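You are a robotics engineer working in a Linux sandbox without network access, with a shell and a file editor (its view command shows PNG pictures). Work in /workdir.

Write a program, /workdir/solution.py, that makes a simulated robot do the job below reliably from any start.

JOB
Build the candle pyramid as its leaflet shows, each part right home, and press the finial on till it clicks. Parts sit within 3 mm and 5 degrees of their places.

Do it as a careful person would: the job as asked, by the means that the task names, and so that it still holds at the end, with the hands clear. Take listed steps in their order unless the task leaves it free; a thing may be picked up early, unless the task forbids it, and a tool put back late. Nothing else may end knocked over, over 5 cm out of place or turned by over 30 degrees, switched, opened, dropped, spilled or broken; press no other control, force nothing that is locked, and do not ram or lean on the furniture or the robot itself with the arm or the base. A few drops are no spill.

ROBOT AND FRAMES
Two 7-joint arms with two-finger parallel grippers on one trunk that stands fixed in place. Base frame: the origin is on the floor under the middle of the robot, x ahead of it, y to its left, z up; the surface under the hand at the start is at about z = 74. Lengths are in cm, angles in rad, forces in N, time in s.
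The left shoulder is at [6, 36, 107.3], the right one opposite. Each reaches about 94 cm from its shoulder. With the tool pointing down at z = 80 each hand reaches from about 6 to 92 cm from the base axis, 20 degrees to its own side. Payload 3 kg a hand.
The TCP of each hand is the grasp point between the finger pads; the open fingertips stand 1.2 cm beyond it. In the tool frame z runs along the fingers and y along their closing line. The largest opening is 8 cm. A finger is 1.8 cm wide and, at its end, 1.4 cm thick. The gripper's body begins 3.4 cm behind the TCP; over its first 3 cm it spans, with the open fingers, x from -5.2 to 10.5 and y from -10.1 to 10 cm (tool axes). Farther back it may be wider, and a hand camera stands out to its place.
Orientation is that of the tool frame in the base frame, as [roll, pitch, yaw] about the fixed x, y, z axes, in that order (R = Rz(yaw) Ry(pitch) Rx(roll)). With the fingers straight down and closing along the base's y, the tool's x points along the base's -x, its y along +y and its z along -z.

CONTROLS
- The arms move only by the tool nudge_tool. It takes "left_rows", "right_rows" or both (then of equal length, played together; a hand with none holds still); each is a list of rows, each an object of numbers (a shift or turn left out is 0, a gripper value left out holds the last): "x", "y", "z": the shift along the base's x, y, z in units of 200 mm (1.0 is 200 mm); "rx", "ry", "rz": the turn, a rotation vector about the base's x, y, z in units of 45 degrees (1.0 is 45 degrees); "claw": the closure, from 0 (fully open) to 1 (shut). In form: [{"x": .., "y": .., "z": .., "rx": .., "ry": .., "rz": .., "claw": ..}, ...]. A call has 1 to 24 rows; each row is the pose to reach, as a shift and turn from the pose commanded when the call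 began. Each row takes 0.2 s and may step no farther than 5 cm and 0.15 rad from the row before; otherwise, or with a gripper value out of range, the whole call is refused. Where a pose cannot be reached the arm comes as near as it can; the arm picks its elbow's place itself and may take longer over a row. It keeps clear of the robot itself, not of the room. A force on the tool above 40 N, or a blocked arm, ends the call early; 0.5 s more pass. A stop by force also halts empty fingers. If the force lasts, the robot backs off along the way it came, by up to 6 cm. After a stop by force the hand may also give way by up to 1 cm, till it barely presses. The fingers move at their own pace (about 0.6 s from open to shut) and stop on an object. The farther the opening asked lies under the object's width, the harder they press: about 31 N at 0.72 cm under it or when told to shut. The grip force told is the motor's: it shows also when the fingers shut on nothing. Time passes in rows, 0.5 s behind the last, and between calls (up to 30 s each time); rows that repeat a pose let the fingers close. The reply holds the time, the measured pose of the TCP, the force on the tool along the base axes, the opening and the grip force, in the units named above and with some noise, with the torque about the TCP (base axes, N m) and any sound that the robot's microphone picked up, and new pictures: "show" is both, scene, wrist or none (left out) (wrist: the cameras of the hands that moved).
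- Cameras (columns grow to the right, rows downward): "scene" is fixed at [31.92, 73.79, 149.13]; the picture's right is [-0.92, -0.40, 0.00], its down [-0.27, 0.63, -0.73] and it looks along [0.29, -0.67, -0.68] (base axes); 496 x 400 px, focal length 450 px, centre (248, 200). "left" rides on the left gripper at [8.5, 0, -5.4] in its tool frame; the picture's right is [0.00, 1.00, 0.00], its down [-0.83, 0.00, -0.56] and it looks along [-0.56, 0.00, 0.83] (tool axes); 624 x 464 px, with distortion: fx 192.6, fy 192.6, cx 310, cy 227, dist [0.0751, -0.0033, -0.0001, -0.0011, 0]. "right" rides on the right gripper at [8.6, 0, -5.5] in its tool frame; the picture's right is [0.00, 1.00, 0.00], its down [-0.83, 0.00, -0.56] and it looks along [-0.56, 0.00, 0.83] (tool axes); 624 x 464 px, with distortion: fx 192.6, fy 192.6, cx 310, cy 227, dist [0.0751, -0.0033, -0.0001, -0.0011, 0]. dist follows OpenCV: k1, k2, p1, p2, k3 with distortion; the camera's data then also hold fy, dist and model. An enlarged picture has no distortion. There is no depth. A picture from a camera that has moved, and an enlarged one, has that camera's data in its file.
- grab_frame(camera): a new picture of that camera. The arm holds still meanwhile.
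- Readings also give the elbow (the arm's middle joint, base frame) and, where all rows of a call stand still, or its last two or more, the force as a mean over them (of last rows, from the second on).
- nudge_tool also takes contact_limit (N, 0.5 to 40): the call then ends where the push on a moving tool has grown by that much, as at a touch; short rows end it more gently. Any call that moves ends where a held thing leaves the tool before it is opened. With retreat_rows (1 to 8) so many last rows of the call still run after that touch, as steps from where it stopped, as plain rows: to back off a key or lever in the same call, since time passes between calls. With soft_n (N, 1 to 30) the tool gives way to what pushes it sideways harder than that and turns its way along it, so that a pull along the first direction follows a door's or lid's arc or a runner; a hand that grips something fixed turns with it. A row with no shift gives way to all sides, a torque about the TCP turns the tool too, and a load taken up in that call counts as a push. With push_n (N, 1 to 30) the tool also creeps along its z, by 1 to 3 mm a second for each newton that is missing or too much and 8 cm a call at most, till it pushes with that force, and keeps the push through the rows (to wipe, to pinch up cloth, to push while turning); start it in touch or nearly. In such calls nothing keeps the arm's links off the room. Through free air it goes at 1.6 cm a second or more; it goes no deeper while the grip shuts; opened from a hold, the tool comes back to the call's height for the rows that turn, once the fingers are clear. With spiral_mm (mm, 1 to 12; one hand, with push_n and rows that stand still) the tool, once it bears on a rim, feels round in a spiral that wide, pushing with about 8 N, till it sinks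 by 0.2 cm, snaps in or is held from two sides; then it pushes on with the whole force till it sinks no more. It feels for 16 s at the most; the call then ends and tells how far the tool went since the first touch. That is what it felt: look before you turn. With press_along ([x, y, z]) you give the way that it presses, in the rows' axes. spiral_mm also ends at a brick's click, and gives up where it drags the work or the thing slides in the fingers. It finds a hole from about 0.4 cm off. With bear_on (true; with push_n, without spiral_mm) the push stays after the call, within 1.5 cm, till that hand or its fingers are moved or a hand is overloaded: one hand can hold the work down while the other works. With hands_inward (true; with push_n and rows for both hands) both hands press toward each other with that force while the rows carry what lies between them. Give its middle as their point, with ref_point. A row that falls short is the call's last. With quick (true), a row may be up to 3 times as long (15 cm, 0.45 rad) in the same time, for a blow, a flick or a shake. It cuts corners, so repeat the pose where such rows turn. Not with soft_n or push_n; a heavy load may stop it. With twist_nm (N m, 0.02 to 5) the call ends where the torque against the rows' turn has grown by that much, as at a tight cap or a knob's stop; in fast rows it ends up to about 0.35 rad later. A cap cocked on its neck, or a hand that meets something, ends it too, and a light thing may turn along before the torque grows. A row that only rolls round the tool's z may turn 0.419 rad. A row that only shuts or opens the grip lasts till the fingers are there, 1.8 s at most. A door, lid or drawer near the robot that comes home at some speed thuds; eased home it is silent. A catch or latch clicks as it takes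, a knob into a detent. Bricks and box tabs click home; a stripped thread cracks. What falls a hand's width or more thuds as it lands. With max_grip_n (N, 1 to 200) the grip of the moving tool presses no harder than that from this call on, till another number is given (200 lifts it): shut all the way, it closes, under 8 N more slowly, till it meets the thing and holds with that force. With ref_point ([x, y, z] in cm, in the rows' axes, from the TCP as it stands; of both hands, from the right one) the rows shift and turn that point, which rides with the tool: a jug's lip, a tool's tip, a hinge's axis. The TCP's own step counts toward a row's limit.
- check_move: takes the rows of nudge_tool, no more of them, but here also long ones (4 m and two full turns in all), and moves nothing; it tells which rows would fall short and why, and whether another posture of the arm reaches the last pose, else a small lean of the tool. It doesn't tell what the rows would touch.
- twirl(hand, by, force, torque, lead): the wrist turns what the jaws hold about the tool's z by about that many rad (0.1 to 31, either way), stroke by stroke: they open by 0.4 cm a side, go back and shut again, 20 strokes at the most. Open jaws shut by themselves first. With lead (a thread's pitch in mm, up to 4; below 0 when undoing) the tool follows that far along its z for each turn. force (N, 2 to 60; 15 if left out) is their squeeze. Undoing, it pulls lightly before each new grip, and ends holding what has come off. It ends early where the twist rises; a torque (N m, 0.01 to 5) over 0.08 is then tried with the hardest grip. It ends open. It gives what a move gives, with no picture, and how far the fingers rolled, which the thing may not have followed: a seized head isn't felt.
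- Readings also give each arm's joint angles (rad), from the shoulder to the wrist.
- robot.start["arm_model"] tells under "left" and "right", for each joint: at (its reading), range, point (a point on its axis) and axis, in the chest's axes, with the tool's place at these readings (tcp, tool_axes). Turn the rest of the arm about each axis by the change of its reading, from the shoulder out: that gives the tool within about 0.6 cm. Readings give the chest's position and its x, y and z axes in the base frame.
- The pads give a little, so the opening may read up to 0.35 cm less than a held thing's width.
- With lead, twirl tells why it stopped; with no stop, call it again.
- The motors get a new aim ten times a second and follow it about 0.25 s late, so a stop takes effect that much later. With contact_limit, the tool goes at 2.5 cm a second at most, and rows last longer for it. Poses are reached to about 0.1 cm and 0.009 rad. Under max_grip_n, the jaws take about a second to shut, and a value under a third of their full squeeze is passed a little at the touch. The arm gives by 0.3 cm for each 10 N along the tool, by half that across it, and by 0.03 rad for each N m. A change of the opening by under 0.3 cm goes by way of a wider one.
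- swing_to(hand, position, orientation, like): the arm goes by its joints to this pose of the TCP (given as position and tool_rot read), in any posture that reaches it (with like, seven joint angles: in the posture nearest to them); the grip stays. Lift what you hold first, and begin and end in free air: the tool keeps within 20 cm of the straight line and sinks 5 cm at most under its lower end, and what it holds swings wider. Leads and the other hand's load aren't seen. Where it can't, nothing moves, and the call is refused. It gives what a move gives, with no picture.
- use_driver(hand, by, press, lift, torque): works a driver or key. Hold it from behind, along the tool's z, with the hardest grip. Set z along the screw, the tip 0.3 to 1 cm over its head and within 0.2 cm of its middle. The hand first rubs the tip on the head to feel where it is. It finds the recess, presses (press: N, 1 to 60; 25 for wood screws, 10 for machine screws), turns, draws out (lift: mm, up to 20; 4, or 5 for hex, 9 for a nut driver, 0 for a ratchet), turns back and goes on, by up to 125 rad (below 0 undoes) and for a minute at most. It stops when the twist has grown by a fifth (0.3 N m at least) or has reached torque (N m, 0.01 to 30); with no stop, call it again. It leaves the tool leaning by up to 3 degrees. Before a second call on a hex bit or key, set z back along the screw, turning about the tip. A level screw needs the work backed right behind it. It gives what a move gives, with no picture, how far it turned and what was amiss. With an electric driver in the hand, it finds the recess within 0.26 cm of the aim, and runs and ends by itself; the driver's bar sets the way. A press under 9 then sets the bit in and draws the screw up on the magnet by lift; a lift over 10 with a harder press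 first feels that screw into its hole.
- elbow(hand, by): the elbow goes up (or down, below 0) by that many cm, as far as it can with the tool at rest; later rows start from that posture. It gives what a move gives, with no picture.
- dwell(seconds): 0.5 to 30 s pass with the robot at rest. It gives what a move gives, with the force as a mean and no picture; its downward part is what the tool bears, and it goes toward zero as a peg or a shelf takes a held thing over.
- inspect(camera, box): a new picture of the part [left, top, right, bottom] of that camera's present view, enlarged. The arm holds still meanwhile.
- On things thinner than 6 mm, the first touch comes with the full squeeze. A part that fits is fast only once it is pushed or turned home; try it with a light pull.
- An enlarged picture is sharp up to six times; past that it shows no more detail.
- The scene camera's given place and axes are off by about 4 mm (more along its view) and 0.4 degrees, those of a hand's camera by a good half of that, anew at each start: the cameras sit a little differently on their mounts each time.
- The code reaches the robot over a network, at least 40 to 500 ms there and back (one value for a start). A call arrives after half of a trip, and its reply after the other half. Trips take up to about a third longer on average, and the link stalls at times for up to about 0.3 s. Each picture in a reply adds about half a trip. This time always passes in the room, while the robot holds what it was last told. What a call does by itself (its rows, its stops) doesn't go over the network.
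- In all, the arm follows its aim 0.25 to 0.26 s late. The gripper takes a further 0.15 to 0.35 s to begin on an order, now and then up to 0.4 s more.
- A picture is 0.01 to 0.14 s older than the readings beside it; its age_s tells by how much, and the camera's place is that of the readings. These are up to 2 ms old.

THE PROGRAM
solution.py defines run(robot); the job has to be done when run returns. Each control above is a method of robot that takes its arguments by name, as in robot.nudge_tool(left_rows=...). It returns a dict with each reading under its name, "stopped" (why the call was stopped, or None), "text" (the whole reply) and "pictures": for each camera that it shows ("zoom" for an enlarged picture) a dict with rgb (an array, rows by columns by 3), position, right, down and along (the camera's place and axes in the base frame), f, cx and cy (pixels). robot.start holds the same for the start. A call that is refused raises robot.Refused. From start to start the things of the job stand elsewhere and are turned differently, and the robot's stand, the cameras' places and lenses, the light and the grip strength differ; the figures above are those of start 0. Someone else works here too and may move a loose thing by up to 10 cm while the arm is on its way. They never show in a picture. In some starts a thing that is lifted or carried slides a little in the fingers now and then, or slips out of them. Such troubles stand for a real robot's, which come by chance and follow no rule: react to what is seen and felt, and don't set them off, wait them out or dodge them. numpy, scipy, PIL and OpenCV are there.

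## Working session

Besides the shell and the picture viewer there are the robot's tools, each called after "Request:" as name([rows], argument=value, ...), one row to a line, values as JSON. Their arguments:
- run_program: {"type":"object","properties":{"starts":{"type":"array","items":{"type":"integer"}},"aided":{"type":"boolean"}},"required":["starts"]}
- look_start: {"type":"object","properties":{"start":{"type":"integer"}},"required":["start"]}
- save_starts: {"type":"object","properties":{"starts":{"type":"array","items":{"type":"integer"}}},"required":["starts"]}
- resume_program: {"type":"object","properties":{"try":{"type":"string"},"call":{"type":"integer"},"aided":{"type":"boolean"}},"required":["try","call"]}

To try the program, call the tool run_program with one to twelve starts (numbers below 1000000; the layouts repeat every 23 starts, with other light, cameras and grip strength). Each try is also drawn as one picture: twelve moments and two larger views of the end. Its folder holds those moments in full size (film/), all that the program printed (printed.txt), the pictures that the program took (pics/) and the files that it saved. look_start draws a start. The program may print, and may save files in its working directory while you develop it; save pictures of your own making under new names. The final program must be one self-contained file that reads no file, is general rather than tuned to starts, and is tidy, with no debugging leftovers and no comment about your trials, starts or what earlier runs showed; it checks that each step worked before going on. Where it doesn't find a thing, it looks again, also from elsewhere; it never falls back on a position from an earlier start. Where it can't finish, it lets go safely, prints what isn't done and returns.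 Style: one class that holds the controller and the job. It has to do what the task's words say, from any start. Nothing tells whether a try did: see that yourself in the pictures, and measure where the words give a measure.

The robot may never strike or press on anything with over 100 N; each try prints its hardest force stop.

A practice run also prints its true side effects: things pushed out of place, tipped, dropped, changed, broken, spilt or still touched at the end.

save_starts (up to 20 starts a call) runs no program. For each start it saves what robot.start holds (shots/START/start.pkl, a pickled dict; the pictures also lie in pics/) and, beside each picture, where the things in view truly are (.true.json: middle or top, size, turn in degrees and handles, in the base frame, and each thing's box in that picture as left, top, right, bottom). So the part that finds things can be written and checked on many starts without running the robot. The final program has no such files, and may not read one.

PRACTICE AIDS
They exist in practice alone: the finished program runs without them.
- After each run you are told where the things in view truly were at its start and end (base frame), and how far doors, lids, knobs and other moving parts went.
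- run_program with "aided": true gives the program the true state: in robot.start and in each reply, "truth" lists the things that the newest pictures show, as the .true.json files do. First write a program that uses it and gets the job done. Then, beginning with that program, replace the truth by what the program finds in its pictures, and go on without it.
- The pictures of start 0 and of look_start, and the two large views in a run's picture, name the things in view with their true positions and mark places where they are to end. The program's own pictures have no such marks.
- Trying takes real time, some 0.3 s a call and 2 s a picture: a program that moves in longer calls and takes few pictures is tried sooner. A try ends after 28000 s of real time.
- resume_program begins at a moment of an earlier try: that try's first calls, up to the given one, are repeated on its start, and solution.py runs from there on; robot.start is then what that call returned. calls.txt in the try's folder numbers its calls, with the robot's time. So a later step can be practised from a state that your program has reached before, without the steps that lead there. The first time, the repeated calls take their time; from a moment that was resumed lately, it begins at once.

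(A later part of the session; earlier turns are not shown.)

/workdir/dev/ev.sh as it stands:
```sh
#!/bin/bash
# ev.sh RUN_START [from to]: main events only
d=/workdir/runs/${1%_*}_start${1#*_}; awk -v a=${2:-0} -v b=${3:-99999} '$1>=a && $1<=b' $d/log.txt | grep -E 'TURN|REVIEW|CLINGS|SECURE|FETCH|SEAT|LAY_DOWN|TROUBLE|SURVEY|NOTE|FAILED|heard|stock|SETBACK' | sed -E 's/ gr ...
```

Request:
run_program(starts=[219,220,221,222,223,224,225,226,227,228,229,230])

```text
start 219: the program ran to its end; ended at 1744 s after 777 calls; force stops 0; side effects: none; picture: runs/041_start219/film.png
truly, at the start (base frame, cm): pyramid base middle [72.8, 13.0, 76.6], turned -180.0 degrees; turntable middle [75.5, 47.5, 83.4], turned -90.0 degrees; wooden fir tree middle [56.8, 39.9, 77.0], turned -118.0 degrees; wooden toadstool middle [92.8, 37.5, 76.3], turned -156.0 degrees; wooden acorn middle [64.3, 51.4, 77.5], turned 97.0 degrees; candle middle [86.0, 51.0, 78.1], turned -90.0 degrees; candle middle [86.0, 45.5, 78.1], turned -90.0 degrees; candle middle [86.0, 40.0, 78.1], turned -90.0 degrees; candle middle [86.0, 34.5, 78.1], turned -90.0 degrees; turned pillar middle [73.5, 34.5, 81.9], turned -90.0 degrees; turned pillar middle [79.5, 34.5, 81.9], turned -90.0 degrees; bridge bar middle [77.4, -25.6, 75.5], turned -110.0 degrees; vane hub middle [66.8, -33.3, 74.9], turned -38.0 degrees; vane middle [61.5, -7.2, 76.7], turned -90.0 degrees; vane middle [66.7, -7.2, 76.7], turned -90.0 degrees; vane middle [71.9, -7.3, 76.7], turned -90.0 degrees
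truly, at the end (base frame, cm): pyramid base middle [72.5, 13.1, 76.6], turned -179.0 degrees; turntable middle [72.5, 13.1, 84.9], turned -179.0 degrees; wooden fir tree middle [72.5, 17.1, 80.2], turned -71.0 degrees; wooden toadstool middle [69.1, 11.1, 79.5], turned -97.0 degrees; wooden acorn middle [76.0, 11.1, 79.8], turned 70.0 degrees; candle middle [78.1, 6.5, 79.6], turned -61.0 degrees; candle middle [67.0, 19.6, 79.6], turned 179.0 degrees; candle middle [77.9, 19.8, 79.6], turned 31.0 degrees; candle middle [67.1, 6.5, 79.6], turned 62.0 degrees; turned pillar middle [64.7, 13.0, 81.7], turned -121.0 degrees; turned pillar middle [80.3, 13.2, 81.7], turned -43.0 degrees; bridge bar middle [72.5, 13.1, 87.9], turned 1.0 degrees; vane hub middle [72.6, 13.1, 91.4], turned 161.0 degrees; vane middle [77.8, 17.8, 92.3], turned 41.0 degrees; vane middle [67.3, 8.5, 92.3], turned -139.0 degrees; vane middle [79.2, 10.9, 92.3], turned -19.0 degrees
Setback: the toadstool lies far out, and not where it was expected
The pyramid is built.

start 220: the program ran to its end; ended at 1217 s after 715 calls; force stops 0; side effects: none; picture: runs/041_start220/film.png
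truly, at the start (base frame, cm): pyramid base middle [65.5, -3.6, 76.6], turned -91.0 degrees; turntable middle [65.5, 27.5, 83.4], turned -90.0 degrees; wooden fir tree middle [56.7, 12.2, 77.9], turned -46.0 degrees; wooden toadstool middle [88.5, 20.9, 76.3], turned -23.0 degrees; wooden acorn middle [46.4, 27.3, 76.6], turned -78.0 degrees; candle middle [76.0, 31.0, 78.1], turned -90.0 degrees; candle middle [76.0, 25.5, 78.1], turned -90.0 degrees; candle middle [76.0, 20.0, 78.1], turned -90.0 degrees; candle middle [76.0, 14.5, 78.1], turned -90.0 degrees; turned pillar middle [63.5, 14.5, 81.9], turned -90.0 degrees; turned pillar middle [69.5, 14.5, 81.9], turned -90.0 degrees; bridge bar middle [64.5, -45.0, 75.6], turned -103.0 degrees; vane hub middle [53.4, -44.9, 75.8], turned -61.0 degrees; vane middle [46.1, -28.8, 74.9], turned -88.0 degrees; vane middle [48.0, -9.4, 74.7], turned 64.0 degrees; vane middle [84.2, -6.8, 74.7], turned -28.0 degrees
truly, at the end (base frame, cm): pyramid base middle [63.6, -7.5, 76.6], turned -91.0 degrees; turntable middle [63.6, -7.4, 84.9], turned 19.0 degrees; wooden fir tree middle [64.9, -11.2, 80.2], turned 36.0 degrees; wooden toadstool middle [66.2, -4.4, 79.5], turned -113.0 degrees; wooden acorn middle [59.6, -6.7, 79.8], turned 107.0 degrees; candle middle [70.0, -13.1, 79.6], turned 18.0 degrees; candle middle [57.1, -1.9, 79.6], turned -90.0 degrees; candle middle [70.2, -2.0, 79.6], turned -94.0 degrees; candle middle [56.9, -13.0, 79.6], turned -148.0 degrees; turned pillar middle [63.5, -15.3, 81.7], turned 159.0 degrees; turned pillar middle [63.6, 0.3, 81.7], turned -138.0 degrees; bridge bar middle [63.6, -7.5, 87.9], turned -91.0 degrees; vane hub middle [63.6, -7.4, 91.4], turned 107.0 degrees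; vane middle [58.8, -12.6, 92.3], turned -133.0 degrees; vane middle [68.4, -2.3, 92.3], turned 47.0 degrees; vane middle [65.7, -14.1, 92.3], turned -73.0 degrees
The pyramid is built.

start 221: the program ran to its end; ended at 1080 s after 715 calls; force stops 0; side effects: none; picture: runs/041_start221/film.png
truly, at the start (base frame, cm): pyramid base middle [66.0, 5.0, 76.6], turned -90.0 degrees; turntable middle [63.6, 36.3, 83.4], turned 154.0 degrees; wooden fir tree middle [54.8, 49.8, 77.0], turned 107.0 degrees; wooden toadstool middle [49.4, 27.7, 77.2], turned 139.0 degrees; wooden acorn middle [48.9, 16.5, 76.6], turned -13.0 degrees; candle middle [76.0, 41.0, 78.1], turned -90.0 degrees; candle middle [76.0, 35.5, 78.1], turned -90.0 degrees; candle middle [76.0, 30.0, 78.1], turned -90.0 degrees; candle middle [76.0, 24.5, 78.1], turned -90.0 degrees; turned pillar middle [63.5, 24.5, 81.9], turned -90.0 degrees; turned pillar middle [69.5, 24.5, 81.9], turned -90.0 degrees; bridge bar middle [60.5, -39.7, 75.4], turned 84.0 degrees; vane hub middle [76.9, -37.2, 75.6], turned -152.0 degrees; vane middle [48.3, 4.5, 74.7], turned 105.0 degrees; vane middle [46.0, -23.7, 74.7], turned 84.0 degrees; vane middle [61.8, -18.7, 76.7], turned -91.0 degrees
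truly, at the end (base frame, cm): pyramid base middle [66.0, 5.0, 76.6], turned -90.0 degrees; turntable middle [66.0, 5.0, 84.9], turned 117.0 degrees; wooden fir tree middle [69.5, 6.8, 80.2], turned -142.0 degrees; wooden toadstool middle [62.6, 7.1, 79.5], turned 178.0 degrees; wooden acorn middle [65.8, 0.9, 79.8], turned -18.0 degrees; candle middle [59.4, 10.6, 79.6], turned 164.0 degrees; candle middle [59.5, -0.6, 79.6], turned -104.0 degrees; candle middle [72.6, 10.5, 79.6], turned 90.0 degrees; candle middle [72.6, -0.6, 79.6], turned -135.0 degrees; turned pillar middle [66.0, 12.8, 81.7], turned 136.0 degrees; turned pillar middle [66.0, -2.8, 81.7], turned 45.0 degrees; bridge bar middle [66.0, 5.0, 87.9], turned -90.0 degrees; vane hub middle [66.0, 5.0, 91.4], turned 74.0 degrees; vane middle [70.8, -0.1, 92.3], turned -46.0 degrees; vane middle [61.1, 10.0, 92.3], turned 134.0 degrees; vane middle [59.2, 3.3, 92.3], turned -166.0 degrees
The pyramid is built.

start 222: the program ran to its end; ended at 1158 s after 691 calls; force stops 0; side effects: none; picture: runs/041_start222/film.png
truly, at the start (base frame, cm): pyramid base middle [66.0, 0.0, 76.6], turned -90.0 degrees; turntable middle [63.0, 32.2, 83.4], turned -179.0 degrees; wooden fir tree middle [58.0, 16.4, 77.9], turned 44.0 degrees; wooden toadstool middle [47.5, 8.7, 76.3], turned 50.0 degrees; wooden acorn middle [46.3, 20.9, 76.6], turned 55.0 degrees; candle middle [76.0, 36.0, 78.1], turned -90.0 degrees; candle middle [76.0, 30.5, 78.1], turned -90.0 degrees; candle middle [76.0, 25.0, 78.1], turned -90.0 degrees; candle middle [76.0, 19.5, 78.1], turned -90.0 degrees; turned pillar middle [63.5, 19.5, 81.9], turned -90.0 degrees; turned pillar middle [69.5,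 19.5, 81.9], turned -90.0 degrees; bridge bar middle [68.2, -40.5, 75.6], turned -127.0 degrees; vane hub middle [46.5, -46.5, 74.9], turned 138.0 degrees; vane middle [51.0, -22.5, 76.7], turned -90.0 degrees; vane middle [56.2, -22.5, 76.7], turned -90.0 degrees; vane middle [48.5, -1.3, 74.7], turned 60.0 degrees
truly, at the end (base frame, cm): pyramid base middle [66.1, 0.1, 76.6], turned -91.0 degrees; turntable middle [66.1, 0.1, 84.9], turned 21.0 degrees; wooden fir tree middle [62.2, 0.7, 80.2], turned 35.0 degrees; wooden toadstool middle [67.6, -3.6, 79.5], turned 48.0 degrees; wooden acorn middle [68.6, 3.2, 79.8], turned 88.0 degrees; candle middle [72.7, -5.5, 79.6], turned 29.0 degrees; candle middle [59.6, 5.7, 79.6], turned -120.0 degrees; candle middle [72.8, 5.6, 79.6], turned -94.0 degrees; candle middle [59.4, -5.4, 79.6], turned -120.0 degrees; turned pillar middle [66.2, 7.9, 81.7], turned -26.0 degrees; turned pillar middle [66.0, -7.7, 81.7], turned -123.0 degrees; bridge bar middle [66.1, 0.1, 87.9], turned -91.0 degrees; vane hub middle [66.1, 0.1, 91.4], turned -126.0 degrees; vane middle [63.2, 6.5, 92.3], turned 114.0 degrees; vane middle [59.1, 0.8, 92.3], turned 174.0 degrees; vane middle [62.0, -5.6, 92.3], turned -126.0 degrees
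The pyramid is built.

start 223: the program ran to its end; ended at 2165 s after 1104 calls; force stops 1, the hardest at 40 N; side effects: none; picture: runs/041_start223/film.png
truly, at the start (base frame, cm): pyramid base middle [64.3, 6.4, 76.6], turned 173.0 degrees; turntable middle [86.2, 19.8, 82.9], turned 175.0 degrees; wooden fir tree middle [48.4, 15.9, 77.0], turned -71.0 degrees; wooden toadstool middle [68.4, 43.9, 77.2], turned 176.0 degrees; wooden acorn middle [48.7, 25.2, 77.5], turned -74.0 degrees; candle middle [76.0, 41.0, 78.1], turned -90.0 degrees; candle middle [76.0, 35.5, 78.1], turned -90.0 degrees; candle middle [76.0, 30.0, 78.1], turned -90.0 degrees; candle middle [76.0, 24.5, 78.1], turned -90.0 degrees; turned pillar middle [63.5, 24.5, 81.9], turned -90.0 degrees; turned pillar middle [69.5, 24.5, 81.9], turned -90.0 degrees; bridge bar middle [70.9, -37.9, 75.4], turned -122.0 degrees; vane hub middle [48.6, -25.6, 75.8], turned -125.0 degrees; vane middle [47.1, -13.8, 75.2], turned 104.0 degrees; vane middle [55.8, -43.4, 74.7], turned 170.0 degrees; vane middle [61.4, -17.5, 76.7], turned -90.0 degrees
truly, at the end (base frame, cm): pyramid base middle [64.3, 6.4, 76.6], turned 173.0 degrees; turntable middle [64.3, 6.4, 84.9], turned 7.0 degrees; wooden fir tree middle [64.8, 2.5, 80.2], turned -142.0 degrees; wooden toadstool middle [67.5, 8.9, 79.5], turned 22.0 degrees; wooden acorn middle [60.6, 8.0, 79.8], turned -140.0 degrees; candle middle [58.0, 0.6, 79.6], turned 103.0 degrees; candle middle [59.6, 13.7, 79.6], turned 113.0 degrees; candle middle [69.0, -0.7, 79.6], turned 173.0 degrees; candle middle [70.6, 12.3, 79.6], turned -67.0 degrees; turned pillar middle [56.5, 7.4, 81.7], turned -84.0 degrees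; turned pillar middle [72.0, 5.5, 81.7], turned -36.0 degrees; bridge bar middle [64.3, 6.4, 87.9], turned 173.0 degrees; vane hub middle [64.3, 6.4, 91.4], turned -66.0 degrees; vane middle [60.2, 0.8, 92.1], turned -126.0 degrees; vane middle [57.3, 7.2, 92.1], turned 174.0 degrees; vane middle [71.2, 5.7, 92.5], turned -6.0 degrees
Setback: the vane slipped out of the fingers
Setback: the vane slipped out of the fingers
Setback: the vane slipped out of the fingers
Setback: the left arm fell short of its aim
Setback: no grip brings the vane home
Setback: no grip brings the vane home
Setback: no grip brings the vane home
Setback: no grip brings the vane home
Setback: no grip brings the vane home
Setback: no grip brings the vane home
Setback: no grip brings the vane home
Setback: no grip brings the vane home
Setback: no grip brings the vane home
Setback: no grip brings the vane home
Not done: vane, finial.

start 224: the program ran to its end; ended at 1154 s after 745 calls; force stops 0; side effects: none; picture: runs/041_start224/film.png
truly, at the start (base frame, cm): pyramid base middle [70.2, 10.1, 76.6], turned -88.0 degrees; turntable middle [91.5, 43.1, 82.5], turned -107.0 degrees; wooden fir tree middle [60.6, 47.8, 77.9], turned 178.0 degrees; wooden toadstool middle [71.4, 40.4, 77.2], turned -171.0 degrees; wooden acorn middle [56.4, 25.2, 77.5], turned 164.0 degrees; candle middle [81.0, 46.0, 78.1], turned -90.0 degrees; candle middle [81.0, 40.5, 78.1], turned -90.0 degrees; candle middle [81.0, 35.0, 78.1], turned -90.0 degrees; candle middle [81.0, 29.5, 78.1], turned -90.0 degrees; turned pillar middle [68.5, 29.5, 81.9], turned -90.0 degrees; turned pillar middle [74.5, 29.5, 81.9], turned -90.0 degrees; bridge bar middle [75.4, -22.3,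 75.6], turned -3.0 degrees; vane hub middle [69.8, -38.5, 74.9], turned 140.0 degrees; vane middle [49.4, -13.5, 74.7], turned -90.0 degrees; vane middle [61.2, -12.5, 76.7], turned -90.0 degrees; vane middle [66.4, -12.5, 76.7], turned -90.0 degrees
truly, at the end (base frame, cm): pyramid base middle [70.2, 10.1, 76.6], turned -88.0 degrees; turntable middle [70.2, 10.1, 84.9], turned 136.0 degrees; wooden fir tree middle [73.0, 13.0, 80.2], turned -161.0 degrees; wooden toadstool middle [66.4, 11.1, 79.5], turned 120.0 degrees; wooden acorn middle [71.4, 6.2, 79.8], turned 152.0 degrees; candle middle [77.0, 4.7, 79.6], turned 17.0 degrees; candle middle [63.8, 4.4, 79.6], turned 17.0 degrees; candle middle [63.5, 15.4, 79.6], turned -55.0 degrees; candle middle [76.6, 15.9, 79.6], turned -58.0 degrees; turned pillar middle [70.5, 2.3, 81.7], turned -117.0 degrees; turned pillar middle [70.0, 17.9, 81.7], turned -118.0 degrees; bridge bar middle [70.2, 10.2, 87.9], turned -88.0 degrees; vane hub middle [70.3, 10.1, 91.4], turned 77.0 degrees; vane middle [71.9, 16.9, 92.3], turned 77.0 degrees; vane middle [68.7, 3.3, 92.3], turned -103.0 degrees; vane middle [77.0, 12.1, 92.3], turned 17.0 degrees
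Setback: the toadstool is not where it was expected
The pyramid is built.

start 225: the program ran to its end; ended at 1514 s after 712 calls; force stops 0; side effects: none; picture: runs/041_start225/film.png
truly, at the start (base frame, cm): pyramid base middle [65.2, 9.3, 76.6], turned -89.0 degrees; turntable middle [91.6, 40.4, 82.5], turned 71.0 degrees; wooden fir tree middle [50.2, 56.3, 75.0], turned 126.0 degrees; wooden toadstool middle [57.6, 54.0, 76.3], turned 124.0 degrees; wooden acorn middle [54.0, 48.3, 77.5], turned -176.0 degrees; candle middle [76.0, 46.0, 78.1], turned -90.0 degrees; candle middle [76.0, 40.5, 78.1], turned -90.0 degrees; candle middle [76.0, 35.0, 78.1], turned -90.0 degrees; candle middle [76.0, 29.5, 78.1], turned -90.0 degrees; turned pillar middle [63.5, 29.5, 81.9], turned -90.0 degrees; turned pillar middle [69.5, 29.5, 81.9], turned -90.0 degrees; bridge bar middle [70.4, -29.0, 75.6], turned 111.0 degrees; vane hub middle [51.6, -39.3, 74.9], turned -33.0 degrees; vane middle [50.0, -12.4, 76.7], turned -90.0 degrees; vane middle [55.2, -12.4, 76.7], turned -90.0 degrees; vane middle [48.4, 4.0, 74.7], turned 79.0 degrees
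truly, at the end (base frame, cm): pyramid base middle [65.2, 9.3, 76.6], turned -89.0 degrees; turntable middle [65.2, 9.3, 84.9], turned -119.0 degrees; wooden fir tree middle [68.7, 11.3, 80.2], turned 18.0 degrees; wooden toadstool middle [61.7, 11.2, 79.5], turned -110.0 degrees; wooden acorn middle [65.3, 5.2, 79.8], turned 174.0 degrees; candle middle [58.5, 14.7, 79.6], turned 166.0 degrees; candle middle [58.7, 3.6, 79.6], turned -106.0 degrees; candle middle [71.7, 15.0, 79.6], turned -72.0 degrees; candle middle [71.9, 3.9, 79.6], turned -136.0 degrees; turned pillar middle [65.0, 17.1, 81.7], turned 50.0 degrees; turned pillar middle [65.4, 1.5, 81.7], turned 42.0 degrees; bridge bar middle [65.2, 9.3, 87.9], turned 92.0 degrees; vane hub middle [65.3, 9.2, 91.4], turned 137.0 degrees; vane middle [66.8, 16.1, 92.3], turned 77.0 degrees; vane middle [70.4, 4.5, 92.3], turned -43.0 degrees; vane middle [58.5, 7.2, 92.3], turned -163.0 degrees
The pyramid is built.

start 226: the program ran to its end; ended at 1087 s after 693 calls; force stops 1, the hardest at 40 N; side effects: none; picture: runs/041_start226/film.png
truly, at the start (base frame, cm): pyramid base middle [75.8, 11.4, 76.6], turned 2.0 degrees; turntable middle [68.4, 44.2, 83.4], turned 92.0 degrees; wooden fir tree middle [52.1, 45.5, 77.0], turned -97.0 degrees; wooden toadstool middle [63.5, 29.6, 77.2], turned 100.0 degrees; wooden acorn middle [56.3, 33.9, 77.5], turned -139.0 degrees; candle middle [82.6, 46.4, 78.1], turned -91.0 degrees; candle middle [82.5, 40.9, 78.1], turned -91.0 degrees; candle middle [82.4, 35.4, 78.1], turned -91.0 degrees; candle middle [82.3, 29.9, 78.1], turned -91.0 degrees; turned pillar middle [69.8, 30.1, 81.9], turned -91.0 degrees; turned pillar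 middle [75.8, 30.0, 81.9], turned -91.0 degrees; bridge bar middle [77.9, -34.5, 75.3], turned -94.0 degrees; vane hub middle [54.8, -23.5, 75.8], turned 167.0 degrees; vane middle [55.8, -13.0, 76.7], turned -90.0 degrees; vane middle [61.0, -13.0, 76.7], turned -90.0 degrees; vane middle [66.2, -13.0, 76.7], turned -90.0 degrees
truly, at the end (base frame, cm): pyramid base middle [75.8, 11.4, 76.6], turned 2.0 degrees; turntable middle [75.8, 11.4, 84.9], turned 154.0 degrees; wooden fir tree middle [77.6, 15.0, 80.2], turned 171.0 degrees; wooden toadstool middle [71.8, 11.2, 79.5], turned 138.0 degrees; wooden acorn middle [78.1, 8.0, 79.8], turned 79.0 degrees; candle middle [81.6, 5.0, 79.6], turned -163.0 degrees; candle middle [81.1, 18.2, 79.6], turned -59.0 degrees; candle middle [70.5, 4.6, 79.6], turned 34.0 degrees; candle middle [70.1, 17.7, 79.6], turned -84.0 degrees; turned pillar middle [83.6, 11.7, 81.7], turned 47.0 degrees; turned pillar middle [68.0, 11.1, 81.7], turned 55.0 degrees; bridge bar middle [75.9, 11.4, 87.9], turned -178.0 degrees; vane hub middle [75.8, 11.4, 91.4], turned -145.0 degrees; vane middle [75.2, 18.4, 92.3], turned 95.0 degrees; vane middle [82.2, 8.4, 92.3], turned -25.0 degrees; vane middle [69.5, 14.4, 92.3], turned 155.0 degrees
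The pyramid is built.

start 227: the program ran to its end; ended at 1165 s after 714 calls; force stops 0; side effects: none; picture: runs/041_start227/film.png
truly, at the start (base frame, cm): pyramid base middle [67.1, 3.6, 76.6], turned -85.0 degrees; turntable middle [86.8, 25.1, 82.5], turned 97.0 degrees; wooden fir tree middle [65.1, 37.1, 77.9], turned 44.0 degrees; wooden toadstool middle [72.2, 36.5, 77.2], turned 71.0 degrees; wooden acorn middle [58.1, 35.2, 77.5], turned -22.0 degrees; candle middle [76.0, 41.0, 78.1], turned -90.0 degrees; candle middle [76.0, 35.5, 78.1], turned -90.0 degrees; candle middle [76.0, 30.0, 78.1], turned -90.0 degrees; candle middle [76.0, 24.5, 78.1], turned -90.0 degrees; turned pillar middle [63.5, 24.5, 81.9], turned -90.0 degrees; turned pillar middle [69.5, 24.5, 81.9], turned -90.0 degrees; bridge bar middle [62.6, -40.3, 75.3], turned -125.0 degrees; vane hub middle [50.0, 9.5, 74.9], turned 70.0 degrees; vane middle [47.0, -21.5, 75.1], turned 54.0 degrees; vane middle [54.8, -17.6, 76.7], turned -93.0 degrees; vane middle [60.0, -17.9, 76.7], turned -93.0 degrees
truly, at the end (base frame, cm): pyramid base middle [67.1, 3.6, 76.6], turned -85.0 degrees; turntable middle [67.1, 3.6, 84.9], turned 7.0 degrees; wooden fir tree middle [70.3, 6.0, 80.2], turned -40.0 degrees; wooden toadstool middle [63.5, 5.2, 79.5], turned -177.0 degrees; wooden acorn middle [67.6, -0.3, 79.8], turned 140.0 degrees; candle middle [60.1, 8.6, 79.6], turned -175.0 degrees; candle middle [74.2, -1.2, 79.6], turned -117.0 degrees; candle middle [73.1, 9.8, 79.6], turned 95.0 degrees; candle middle [61.1, -2.5, 79.6], turned -129.0 degrees; turned pillar middle [67.9, -4.2, 81.7], turned -146.0 degrees; turned pillar middle [66.4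, 11.4, 81.7], turned 48.0 degrees; bridge bar middle [67.1, 3.7, 87.9], turned -85.0 degrees; vane hub middle [67.1, 3.6, 91.4], turned -67.0 degrees; vane middle [69.8, -2.9, 92.3], turned -67.0 degrees; vane middle [74.1, 2.7, 92.3], turned -7.0 degrees; vane middle [60.2, 4.5, 92.3], turned 173.0 degrees
The pyramid is built.

start 228: the program ran to its end; ended at 1270 s after 720 calls; force stops 0; side effects: none; picture: runs/041_start228/film.png
truly, at the start (base frame, cm): pyramid base middle [65.0, 10.5, 76.6], turned -91.0 degrees; turntable middle [85.8, 26.0, 82.9], turned 7.0 degrees; wooden fir tree middle [66.8, 41.2, 77.9], turned -131.0 degrees; wooden toadstool middle [49.3, 22.6, 76.3], turned 83.0 degrees; wooden acorn middle [57.3, 48.6, 77.5], turned -95.0 degrees; candle middle [76.0, 46.0, 78.1], turned -90.0 degrees; candle middle [76.0, 40.5, 78.1], turned -90.0 degrees; candle middle [76.0, 35.0, 78.1], turned -90.0 degrees; candle middle [76.0, 29.5, 78.1], turned -90.0 degrees; turned pillar middle [63.5, 29.5, 81.9], turned -90.0 degrees; turned pillar middle [69.5, 29.5, 81.9], turned -90.0 degrees; bridge bar middle [67.5, -33.8, 75.3], turned -69.0 degrees; vane hub middle [50.1, -36.4, 74.9], turned -109.0 degrees; vane middle [51.0, -20.2, 75.6], turned -82.0 degrees; vane middle [46.1, 10.5, 74.7], turned -98.0 degrees; vane middle [61.4, -12.5, 76.7], turned -90.0 degrees
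truly, at the end (base frame, cm): pyramid base middle [65.0, 10.5, 76.6], turned -91.0 degrees; turntable middle [65.0, 10.5, 84.9], turned -166.0 degrees; wooden fir tree middle [68.9, 9.4, 80.2], turned 87.0 degrees; wooden toadstool middle [64.1, 14.4, 79.5], turned -168.0 degrees; wooden acorn middle [62.1, 7.7, 79.8], turned 141.0 degrees; candle middle [58.6, 16.2, 79.6], turned 4.0 degrees; candle middle [58.4, 5.2, 79.6], turned -106.0 degrees; candle middle [71.6, 4.9, 79.6], turned 14.0 degrees; candle middle [71.8, 15.9, 79.6], turned -49.0 degrees; turned pillar middle [65.2, 18.4, 81.7], turned 28.0 degrees; turned pillar middle [64.9, 2.7, 81.7], turned -125.0 degrees; bridge bar middle [65.1, 10.5, 87.9], turned 89.0 degrees; vane hub middle [65.0, 10.5, 91.4], turned 105.0 degrees; vane middle [66.8, 3.7, 92.3], turned -75.0 degrees; vane middle [71.8, 8.7, 92.3], turned -15.0 degrees; vane middle [70.0, 15.4, 92.3], turned 45.0 degrees
The pyramid is built.

start 229: the program ran to its end; ended at 1278 s after 742 calls; force stops 0; side effects: none; picture: runs/041_start229/film.png
truly, at the start (base frame, cm): pyramid base middle [66.7, 5.2, 76.6], turned -88.0 degrees; turntable middle [63.9, 36.4, 83.4], turned -179.0 degrees; wooden fir tree middle [50.7, 24.7, 77.9], turned 44.0 degrees; wooden toadstool middle [86.0, 44.9, 76.3], turned 33.0 degrees; wooden acorn middle [54.5, 46.4, 76.6], turned 84.0 degrees; candle middle [75.5, 40.1, 78.1], turned -88.0 degrees; candle middle [75.7, 34.6, 78.1], turned -88.0 degrees; candle middle [75.9, 29.1, 78.1], turned -88.0 degrees; candle middle [76.2, 23.6, 78.1], turned -88.0 degrees; turned pillar middle [63.7, 23.1, 81.9], turned -88.0 degrees; turned pillar middle [69.7, 23.4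, 81.9], turned -88.0 degrees; bridge bar middle [69.5, -30.0, 75.6], turned 0.0 degrees; vane hub middle [48.1, -34.5, 75.8], turned 124.0 degrees; vane middle [47.5, 0.9, 74.7], turned 102.0 degrees; vane middle [56.2, -17.5, 76.7], turned -90.0 degrees; vane middle [61.4, -17.5, 76.7], turned -90.0 degrees
truly, at the end (base frame, cm): pyramid base middle [66.7, 5.2, 76.6], turned -88.0 degrees; turntable middle [66.7, 5.2, 84.9], turned 32.0 degrees; wooden fir tree middle [68.6, 8.7, 80.2], turned -60.0 degrees; wooden toadstool middle [62.7, 5.0, 79.5], turned -169.0 degrees; wooden acorn middle [68.8, 1.8, 79.8], turned 141.0 degrees; candle middle [59.9, 10.5, 79.6], turned 166.0 degrees; candle middle [60.3, -0.5, 79.6], turned -86.0 degrees; candle middle [73.4, -0.1, 79.6], turned 19.0 degrees; candle middle [73.1, 11.0, 79.6], turned -58.0 degrees; turned pillar middle [66.4, 13.0, 81.7], turned 49.0 degrees; turned pillar middle [66.9, -2.6, 81.7], turned -42.0 degrees; bridge bar middle [66.7, 5.2, 87.9], turned 92.0 degrees; vane hub middle [66.6, 5.2, 91.4], turned -60.0 degrees; vane middle [59.6, 5.2, 92.3], turned 180.0 degrees; vane middle [73.7, 5.1, 92.3], turned 0.0 degrees; vane middle [70.1, -0.9, 92.3], turned -60.0 degrees
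The pyramid is built.

start 230: the program ran to its end; ended at 1433 s after 718 calls; force stops 1, the hardest at 40 N; side effects: none; picture: runs/041_start230/film.png
truly, at the start (base frame, cm): pyramid base middle [66.0, 10.0, 76.6], turned -90.0 degrees; turntable middle [64.7, 42.2, 83.4], turned -71.0 degrees; wooden fir tree middle [63.1, 23.9, 77.0], turned -2.0 degrees; wooden toadstool middle [49.3, 40.0, 77.2], turned 90.0 degrees; wooden acorn middle [51.1, 17.4, 76.6], turned 68.0 degrees; candle middle [77.3, 46.9, 78.1], turned -93.0 degrees; candle middle [77.0, 41.4, 78.1], turned -93.0 degrees; candle middle [76.6, 35.9, 78.1], turned -93.0 degrees; candle middle [76.3, 30.4, 78.1], turned -93.0 degrees; turned pillar middle [63.8, 31.2, 81.9], turned -93.0 degrees; turned pillar middle [69.8, 30.8, 81.9], turned -93.0 degrees; bridge bar middle [73.9, -27.9, 75.6], turned 132.0 degrees; vane hub middle [60.1, -41.6, 74.9], turned 46.0 degrees; vane middle [46.1, -18.8, 75.1], turned -138.0 degrees; vane middle [56.2, -12.5, 76.7], turned -90.0 degrees; vane middle [71.8, -12.4, 75.6], turned 156.0 degrees
truly, at the end (base frame, cm): pyramid base middle [66.0, 10.0, 76.6], turned -90.0 degrees; turntable middle [66.0, 10.0, 84.9], turned -46.0 degrees; wooden fir tree middle [63.2, 7.2, 80.2], turned -37.0 degrees; wooden toadstool middle [69.9, 8.9, 79.5], turned 90.0 degrees; wooden acorn middle [65.0, 13.9, 79.8], turned 77.0 degrees; candle middle [59.4, 15.5, 79.6], turned -165.0 degrees; candle middle [59.4, 4.5, 79.6], turned 46.0 degrees; candle middle [72.6, 4.5, 79.6], turned -58.0 degrees; candle middle [72.6, 15.5, 79.6], turned -46.0 degrees; turned pillar middle [66.0, 2.2, 81.7], turned 139.0 degrees; turned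 pillar middle [66.0, 17.8, 81.7], turned 118.0 degrees; bridge bar middle [66.0, 10.0, 87.9], turned 90.0 degrees; vane hub middle [66.0, 10.0, 91.4], turned -104.0 degrees; vane middle [61.0, 14.9, 92.3], turned 136.0 degrees; vane middle [59.3, 8.1, 92.3], turned -164.0 degrees; vane middle [67.8, 16.8, 92.3], turned 76.0 degrees
The pyramid is built.
```

View /workdir/runs/041_start223/film.png

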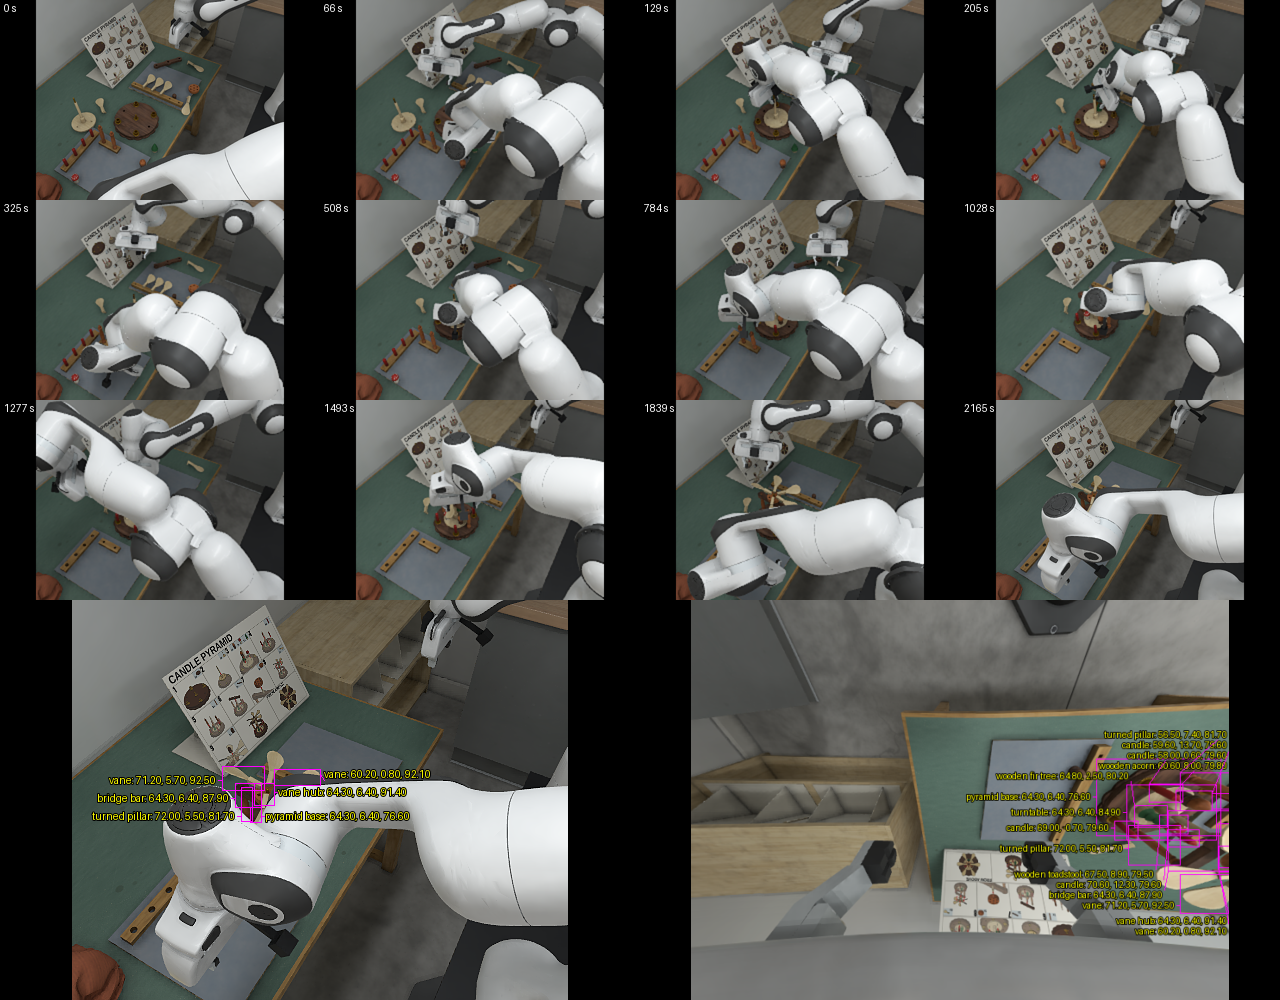

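```bash
cd /workdir; cp solution.py bak/solution_041.py; ls runs/041_start223 runs/041_start223/film; ls runs/041_start223/pics | wc -l; grep -v "nudge_tool$\|inspect$" runs/041_start223/calls.txt | head -20; for s in 226 230; do grep -v "nudge_tool$\|inspect$\|elbow$\|swing_to$" runs/041_start$s/calls.txt | head -5; done
```

```text
runs/041_start223:
calls.txt
film
film.png
pics
printed.txt
solution.py

runs/041_start223/film:
00_0s.png
01_66s.png
02_129s.png
03_205s.png
04_325s.png
05_508s.png
06_784s.png
07_1028s.png
08_1277s.png
09_1493s.png
10_1839s.png
11_2165s.png
936
2 7.5 s swing_to
23 61.4 s elbow
45 109.8 s elbow
47 116.5 s swing_to
66 153.1 s elbow
76 167.6 s elbow
79 177.6 s elbow
100 217.1 s swing_to
112 243.4 s elbow
133 291.0 s swing_to
170 367.9 s elbow
191 414.8 s swing_to
227 482.2 s elbow
249 528.7 s elbow
261 549.0 s elbow
281 580.8 s elbow
321 647.8 s elbow
352 698.1 s elbow
372 725.4 s elbow
440 828.9 s elbow
```

```bash
cd /workdir && cat dev/pic.py | head -30; ls runs/041_start223/pics | grep png | tail -5; awk '$2>1200 && $2<1900' runs/041_start223/calls.txt | awk '{printf "%s:%d:%s ", $1,$2,substr($4,1,1)}' | cut -c1-4500
```

```text
"""pic.py RUN call... : the pictures taken at these calls"""
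exec(open('/workdir/dev/rp.py').read().split("if __name__")[0])
d=rundir(sys.argv[1]); pics=sorted(glob.glob(d+'/pics/*_zoom.png'),key=lambda p:int(os.path.basename(p).split('_')[0]))
calls=[int(l.split()[0].strip('.:')) for l in open(d+'/calls.txt') if 'inspect' in l]
ims=[]
for c in map(int,sys.argv[2:]):
    k=int(np.argmin(np.abs(np.array(calls)-c))); im=cv2.imread(pics[k]); cv2.putText(im,'c%d'%calls[k],(3,20),0,.7,(0,255,255),2); ims.append(im)
sheet(ims,min(4,len(ims)) if len(ims)>3 else len(ims),w=400)
990_zoom.png
992_zoom.png
994_zoom.png
997_zoom.png
999_zoom.png
642:1201:n 643:1202:i 644:1203:n 645:1208:n 646:1208:i 647:1209:n 648:1212:n 649:1213:n 650:1215:n 651:1215:i 652:1220:n 653:1224:n 654:1224:i 655:1225:i 656:1225:i 657:1225:i 658:1227:n 659:1229:n 660:1229:i 661:1229:i 662:1231:n 663:1235:n 664:1235:i 665:1235:i 666:1237:n 667:1238:i 668:1241:n 669:1241:i 670:1241:i 671:1248:n 672:1250:s 673:1253:n 674:1254:e 675:1254:i 676:1256:n 677:1258:n 678:1258:i 679:1259:n 680:1262:n 681:1264:n 682:1266:n 683:1266:i 684:1270:n 685:1276:n 686:1276:i 687:1277:i 688:1277:i 689:1277:i 690:1279:n 691:1281:n 692:1281:i 693:1281:i 694:1283:n 695:1287:n 696:1287:i 697:1287:i 698:1289:n 699:1289:i 700:1292:n 701:1292:i 702:1293:i 703:1301:n 704:1302:e 705:1302:i 706:1303:n 707:1305:n 708:1306:i 709:1307:n 710:1310:n 711:1311:n 712:1313:n 713:1313:i 714:1315:n 715:1317:n 716:1319:n 717:1325:n 718:1327:n 719:1327:i 720:1330:n 721:1330:i 722:1333:n 723:1333:i 724:1336:n 725:1336:i 726:1339:n 727:1339:i 728:1342:n 729:1342:i 730:1345:n 731:1345:i 732:1349:n 733:1349:i 734:1355:n 735:1356:i 736:1361:n 737:1361:i 738:1365:n 739:1365:i 740:1370:n 741:1372:e 742:1372:i 743:1389:n 744:1389:i 745:1390:n 746:1393:n 747:1393:i 748:1394:n 749:1397:n 750:1399:n 751:1401:n 752:1401:i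 753:1404:n 754:1405:n 755:1408:n 756:1413:n 757:1414:s 758:1415:i 759:1418:n 760:1418:i 761:1421:n 762:1421:i 763:1425:n 764:1425:i 765:1427:n 766:1429:s 767:1429:i 768:1432:n 769:1432:i 770:1435:n 771:1435:i 772:1438:n 773:1438:i 774:1443:n 775:1443:i 776:1449:n 777:1450:i 778:1452:n 779:1453:e 780:1454:i 781:1457:n 782:1458:s 783:1458:i 784:1470:e 785:1473:n 786:1479:n 787:1480:n 788:1481:n 789:1482:n 790:1485:n 791:1490:n 792:1493:s 793:1493:i 794:1496:n 795:1496:i 796:1499:n 797:1499:i 798:1502:n 799:1503:i 800:1505:n 801:1506:i 802:1509:n 803:1509:i 804:1513:n 805:1513:i 806:1516:n 807:1517:i 808:1521:n 809:1521:i 810:1525:n 811:1525:i 812:1528:n 813:1528:i 814:1531:n 815:1533:s 816:1533:i 817:1543:n 818:1543:i 819:1544:n 820:1547:n 821:1547:i 822:1548:n 823:1551:n 824:1552:n 825:1554:n 826:1555:i 827:1558:n 828:1560:s 829:1565:n 830:1569:n 831:1570:i 832:1570:i 833:1570:i 834:1571:i 835:1572:n 836:1574:n 837:1574:i 838:1575:i 839:1576:n 840:1578:n 841:1579:n 842:1580:n 843:1580:i 844:1581:i 845:1582:n 846:1586:n 847:1586:i 848:1587:i 849:1588:n 850:1589:i 851:1592:n 852:1592:i 853:1592:i 854:1604:n 855:1605:s 856:1611:n 857:1611:i 858:1614:n 859:1614:i 860:1617:n 861:1617:i 862:1620:n 863:1620:i 864:1622:n 865:1623:i 866:1625:n 867:1626:i 868:1628:n 869:1629:i 870:1631:n 871:1631:i 872:1638:n 873:1638:i 874:1644:n 875:1645:n 876:1646:e 877:1646:i 878:1649:n 879:1650:e 880:1650:i 881:1653:n 882:1656:s 883:1656:i 884:1670:n 885:1672:s 886:1672:i 887:1676:n 888:1676:i 889:1679:n 890:1679:i 891:1681:n 892:1682:i 893:1685:n 894:1686:i 895:1689:n 896:1689:i 897:1692:n 898:1692:i 899:1695:n 900:1695:i 901:1700:n 902:1701:i 903:1706:n 904:1707:i 905:1710:n 906:1711:e 907:1711:i 908:1715:n 909:1716:s 910:1716:i 911:1732:n 912:1733:s 913:1734:i 914:1736:n 915:1737:i 916:1739:n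 917:1740:i 918:1742:n 919:1742:i 920:1745:n 921:1745:i 922:1748:n 923:1748:i 924:1751:n 925:1751:i 926:1754:n 927:1754:i 928:1758:n 929:1758:i 930:1762:n 931:1763:i 932:1766:n 933:1766:i 934:1769:n 935:1771:s 936:1771:i 937:1790:n 938:1790:i 939:1793:n 940:1793:i 941:1796:n 942:1796:i 943:1798:n 944:1799:i 945:1804:n 946:1804:i 947:1807:n 948:1807:i 949:1810:n 950:1810:i 951:1813:n 952:1813:i 953:1819:n 954:1821:s 955:1821:i 956:1826:n 957:1827:e 958:1827:i 959:1831:n 960:1831:i 961:1836:n 962:1838:e 963:1839:i 964:1854:n 965:1855:s 966:1856:i 967:1860:n 968:1863:n 969:1864:i 970:1867:n 971:1867:i 972:1871:n 973:1871:i 974:1873:n 975:1874:i 976:1877:n 977:1877:i 978:1880:n 979:1880:i 980:1883:n 981:1883:i 982:1889:n 983:1889:i 984:1894:n 985:1896:e 986:1896:i 
```

```bash
cd /workdir && export OMP_NUM_THREADS=1; python dev/pic.py 041_223 705 708 713 721 744 747 752 760 783 799 818 826 853 877 883 958
```

```text
(no output)
```

View /tmp/a.png

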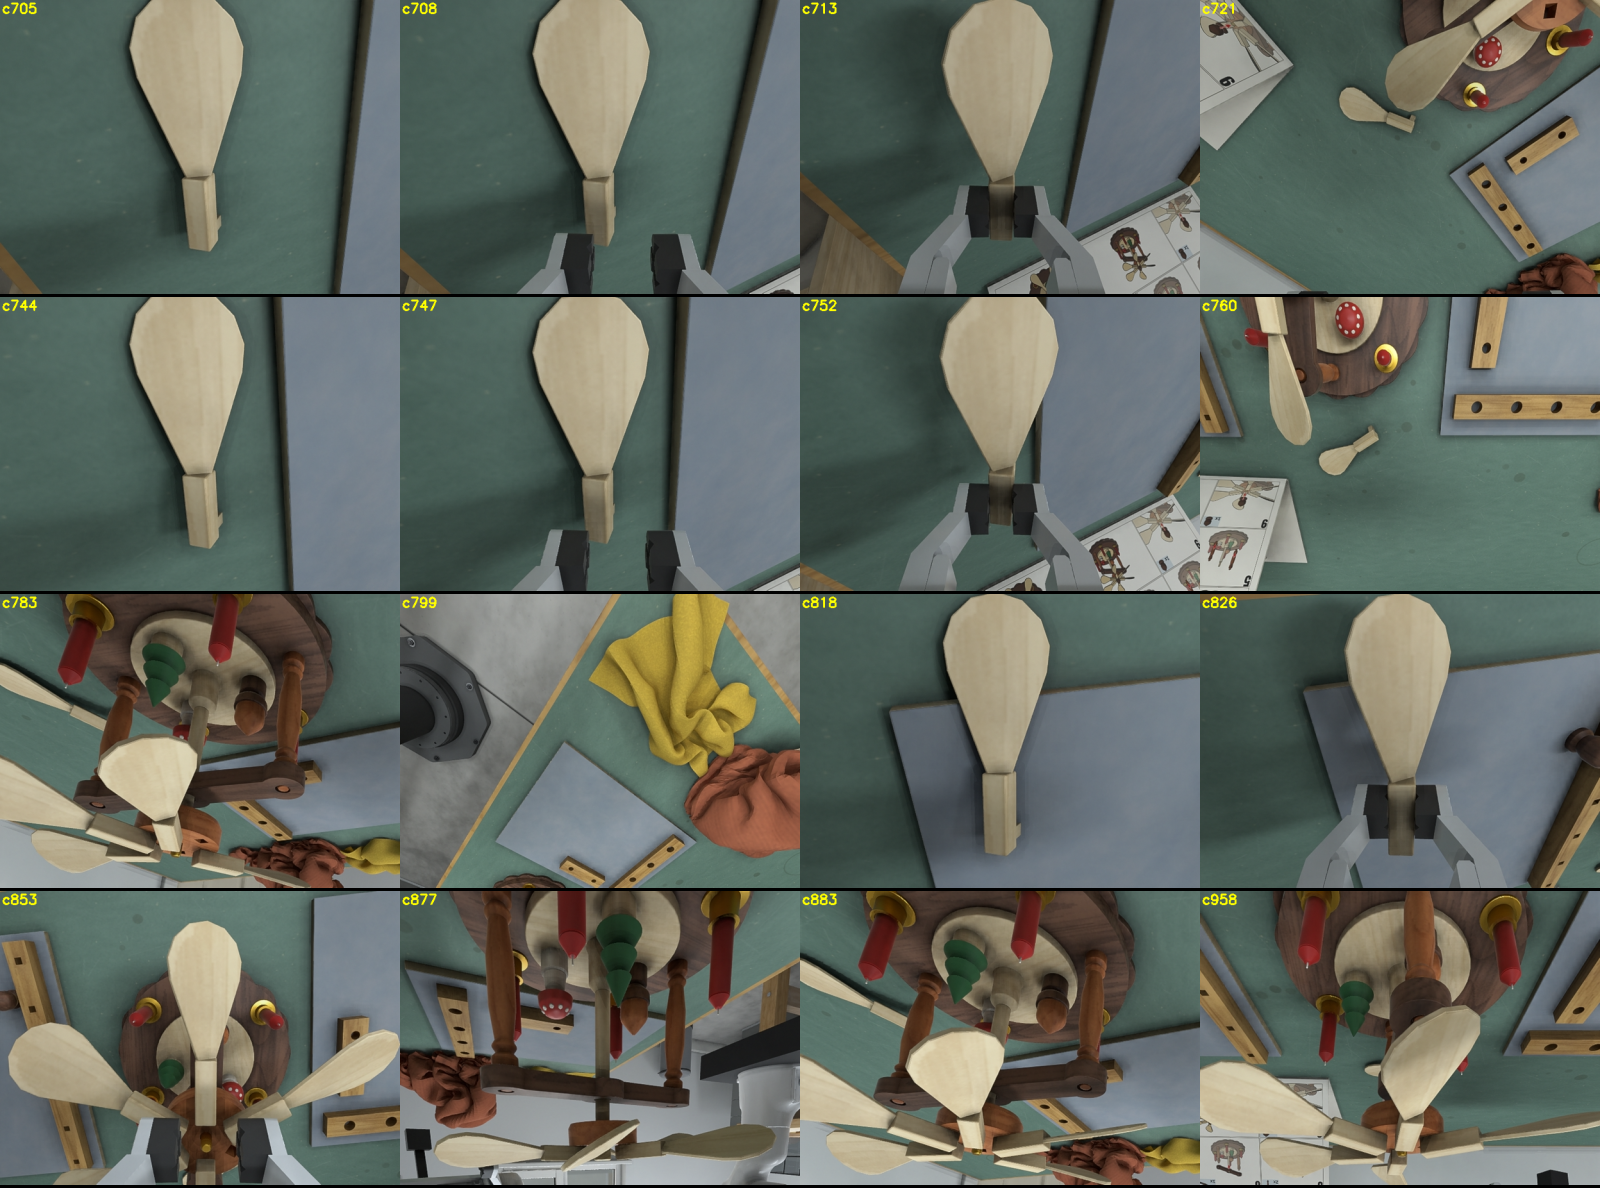

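```bash
cd /workdir && for d in runs/*_start{16,39,62,131,154,177,200}; do [ -f $d/log.txt ] && echo $d $(grep -c . $d/log.txt) $(tail -2 $d/printed.txt | tr '\n' ' ' | cut -c1-80); done; grep "      vane None" runs/032_start200/log.txt | head -6 | cut -c1-90; dev/ev.sh 032_200 | grep -v "NOTE\|SEAT" | cut -c1-130 | head -40
```

```text
runs/015_start16 48 t 72 cpu 21
runs/017_start16 1151 t 1811 cpu 162
runs/020_start39 1268 Not done: fir tree, toadstool, acorn, hub, vane, finial. t 1534 cpu 386
runs/021_start62 770 The pyramid is built. t 1212 cpu 197
runs/026_start131 728 The pyramid is built. t 1251 cpu 197
runs/030_start177 706 The pyramid is built. t 1309 cpu 219
runs/032_start200 802 The pyramid is built. t 1261 cpu 273
  80.4 c32      vane None (61.52 -12.58 76.80 | 0.9 2.8 -90.1)
  80.4 c32      vane None (71.91 -12.59 76.82 | 0.8 3.1 -90.0)
  80.4 c32      vane None (66.70 -12.59 76.80 | -0.2 3.0 -89.9)
  80.4 c32      vane None (48.56 -18.56 76.13 | -39.5 12.5 104.3)
  80.4 c32      vane None (60.76 -44.20 75.26 | -36.4 7.5 170.2)
  80.4 c32      vane None (80.76 10.22 75.33 | -35.9 8.1 -37.6)
   0.0 SURVEY
  22.7 stock#0 missing []
  67.2 REVIEW
  67.2 stock#24 missing []
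  80.4 FETCH turntable left cost 0.5 seat 0  goal (64.40 6.37 76.40 | -0.0 0.1 -172.0)
 139.6 FETCH fir tree right cost 6.0 seat 0  goal (65.00 2.43 77.20 | 0.0 -0.1 -36.5)
 212.3 FETCH acorn right cost 3.0 seat 0  goal (60.69 7.92 77.21 | -0.1 -0.0 -22.4)
 262.1 FETCH toadstool left cost 7.1 seat 0  goal (67.62 8.74 77.18 | -0.1 0.0 -8.2)
 341.6 FETCH candle left cost 1.2 seat 3  goal (70.70 12.25 76.44 | 0.1 0.0 -112.0)
 382.9 FETCH candle left cost 0.0 seat 3  goal (70.67 12.28 76.47 | 0.0 0.1 -112.0)
 423.6 FETCH candle left cost 0.0 seat 3  goal (70.65 12.30 76.43 | -0.0 -0.0 -111.9)
 467.5 FETCH candle left cost 0.0 seat 3  goal (70.69 12.26 76.44 | -0.0 0.0 -112.0)
 516.0 FETCH pillar left cost 0.0 seat 1  goal (72.15 5.42 74.90 | 0.1 0.0 -51.9)
 563.1 FETCH pillar left cost 0.0 seat 1  goal (72.15 5.45 74.91 | -0.0 0.0 -51.9)
 604.2 FETCH vane left cost 16.8 seat None aside goal (55.05 38.71 76.02 | -16.0 8.0 -90.0)
 635.3 LAY_DOWN vane left cost 13.0 seat None aside goal (55.05 38.71 76.02 | -16.0 8.0 -90.0)
 652.9   CLINGS vane [0.18 0.48 0.15]
 656.1   CLINGS vane [0.18 0.49 0.15]
 659.7   CLINGS vane [0.19 0.5  0.21]
 665.7 FETCH bridge bar right cost 1.6 seat 0  goal (64.39 6.38 87.24 | -0.0 0.0 -6.8)
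 713.2 FETCH hub left cost 0.9 seat 0  goal (64.33 6.37 90.52 | 0.0 -0.1 20.0)
 771.9 FETCH vane right cost 2.9 seat 1  goal (62.60 5.37 92.34 | -0.1 0.1 -152.2)
 790.6 TROUBLE ('the fingers did not get a good hold of the vane')
 790.6 SETBACK ('the fingers did not get a good hold of the vane') 
 795.4 SURVEY
 840.2 REVIEW
 840.2 stock#175 missing []
 840.2 FETCH vane left cost 4.3 seat 4  goal (66.18 7.29 92.25 | -0.0 -0.0 27.8)
 897.9 FETCH vane right cost 1.8 seat 1  goal (62.62 5.49 92.40 | 0.4 -1.4 -152.8)
 944.5 FETCH vane left cost 2.8 seat 3  goal (66.04 5.24 92.34 | -0.6 0.2 -34.1)
 995.7 FETCH vane right cost 2.1 seat 2  goal (64.20 4.37 92.46 | -0.6 -0.1 -94.0)
1050.5 FETCH vane right cost 4.5 seat 2  goal (64.18 4.37 92.42 | -0.1 -0.2 -95.0)
1094.5 FETCH vane left cost 21.7 seat None  goal (63.71 31.79 76.49 | -77.0 8.0 135.0)
1126.1 LAY_DOWN vane left cost 18.0 seat None  goal (63.71 31.79 76.49 | -77.0 8.0 135.0)
1146.8 FETCH vane left cost 5.2 seat 5  goal (64.56 8.27 92.48 | 0.2 -0.8 85.1)
1161.0 LAY_DOWN vane left cost 11.0 seat None  goal (63.69 32.64 76.16 | -37.0 8.0 180.0)
1192.9 FETCH finial left cost 2.0 seat 0  goal (64.35 6.44 92.37 | 0.7 -0.3 10.5)
1225.7    heard: snap TOUCH 13 
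1250.5 REVIEW
```

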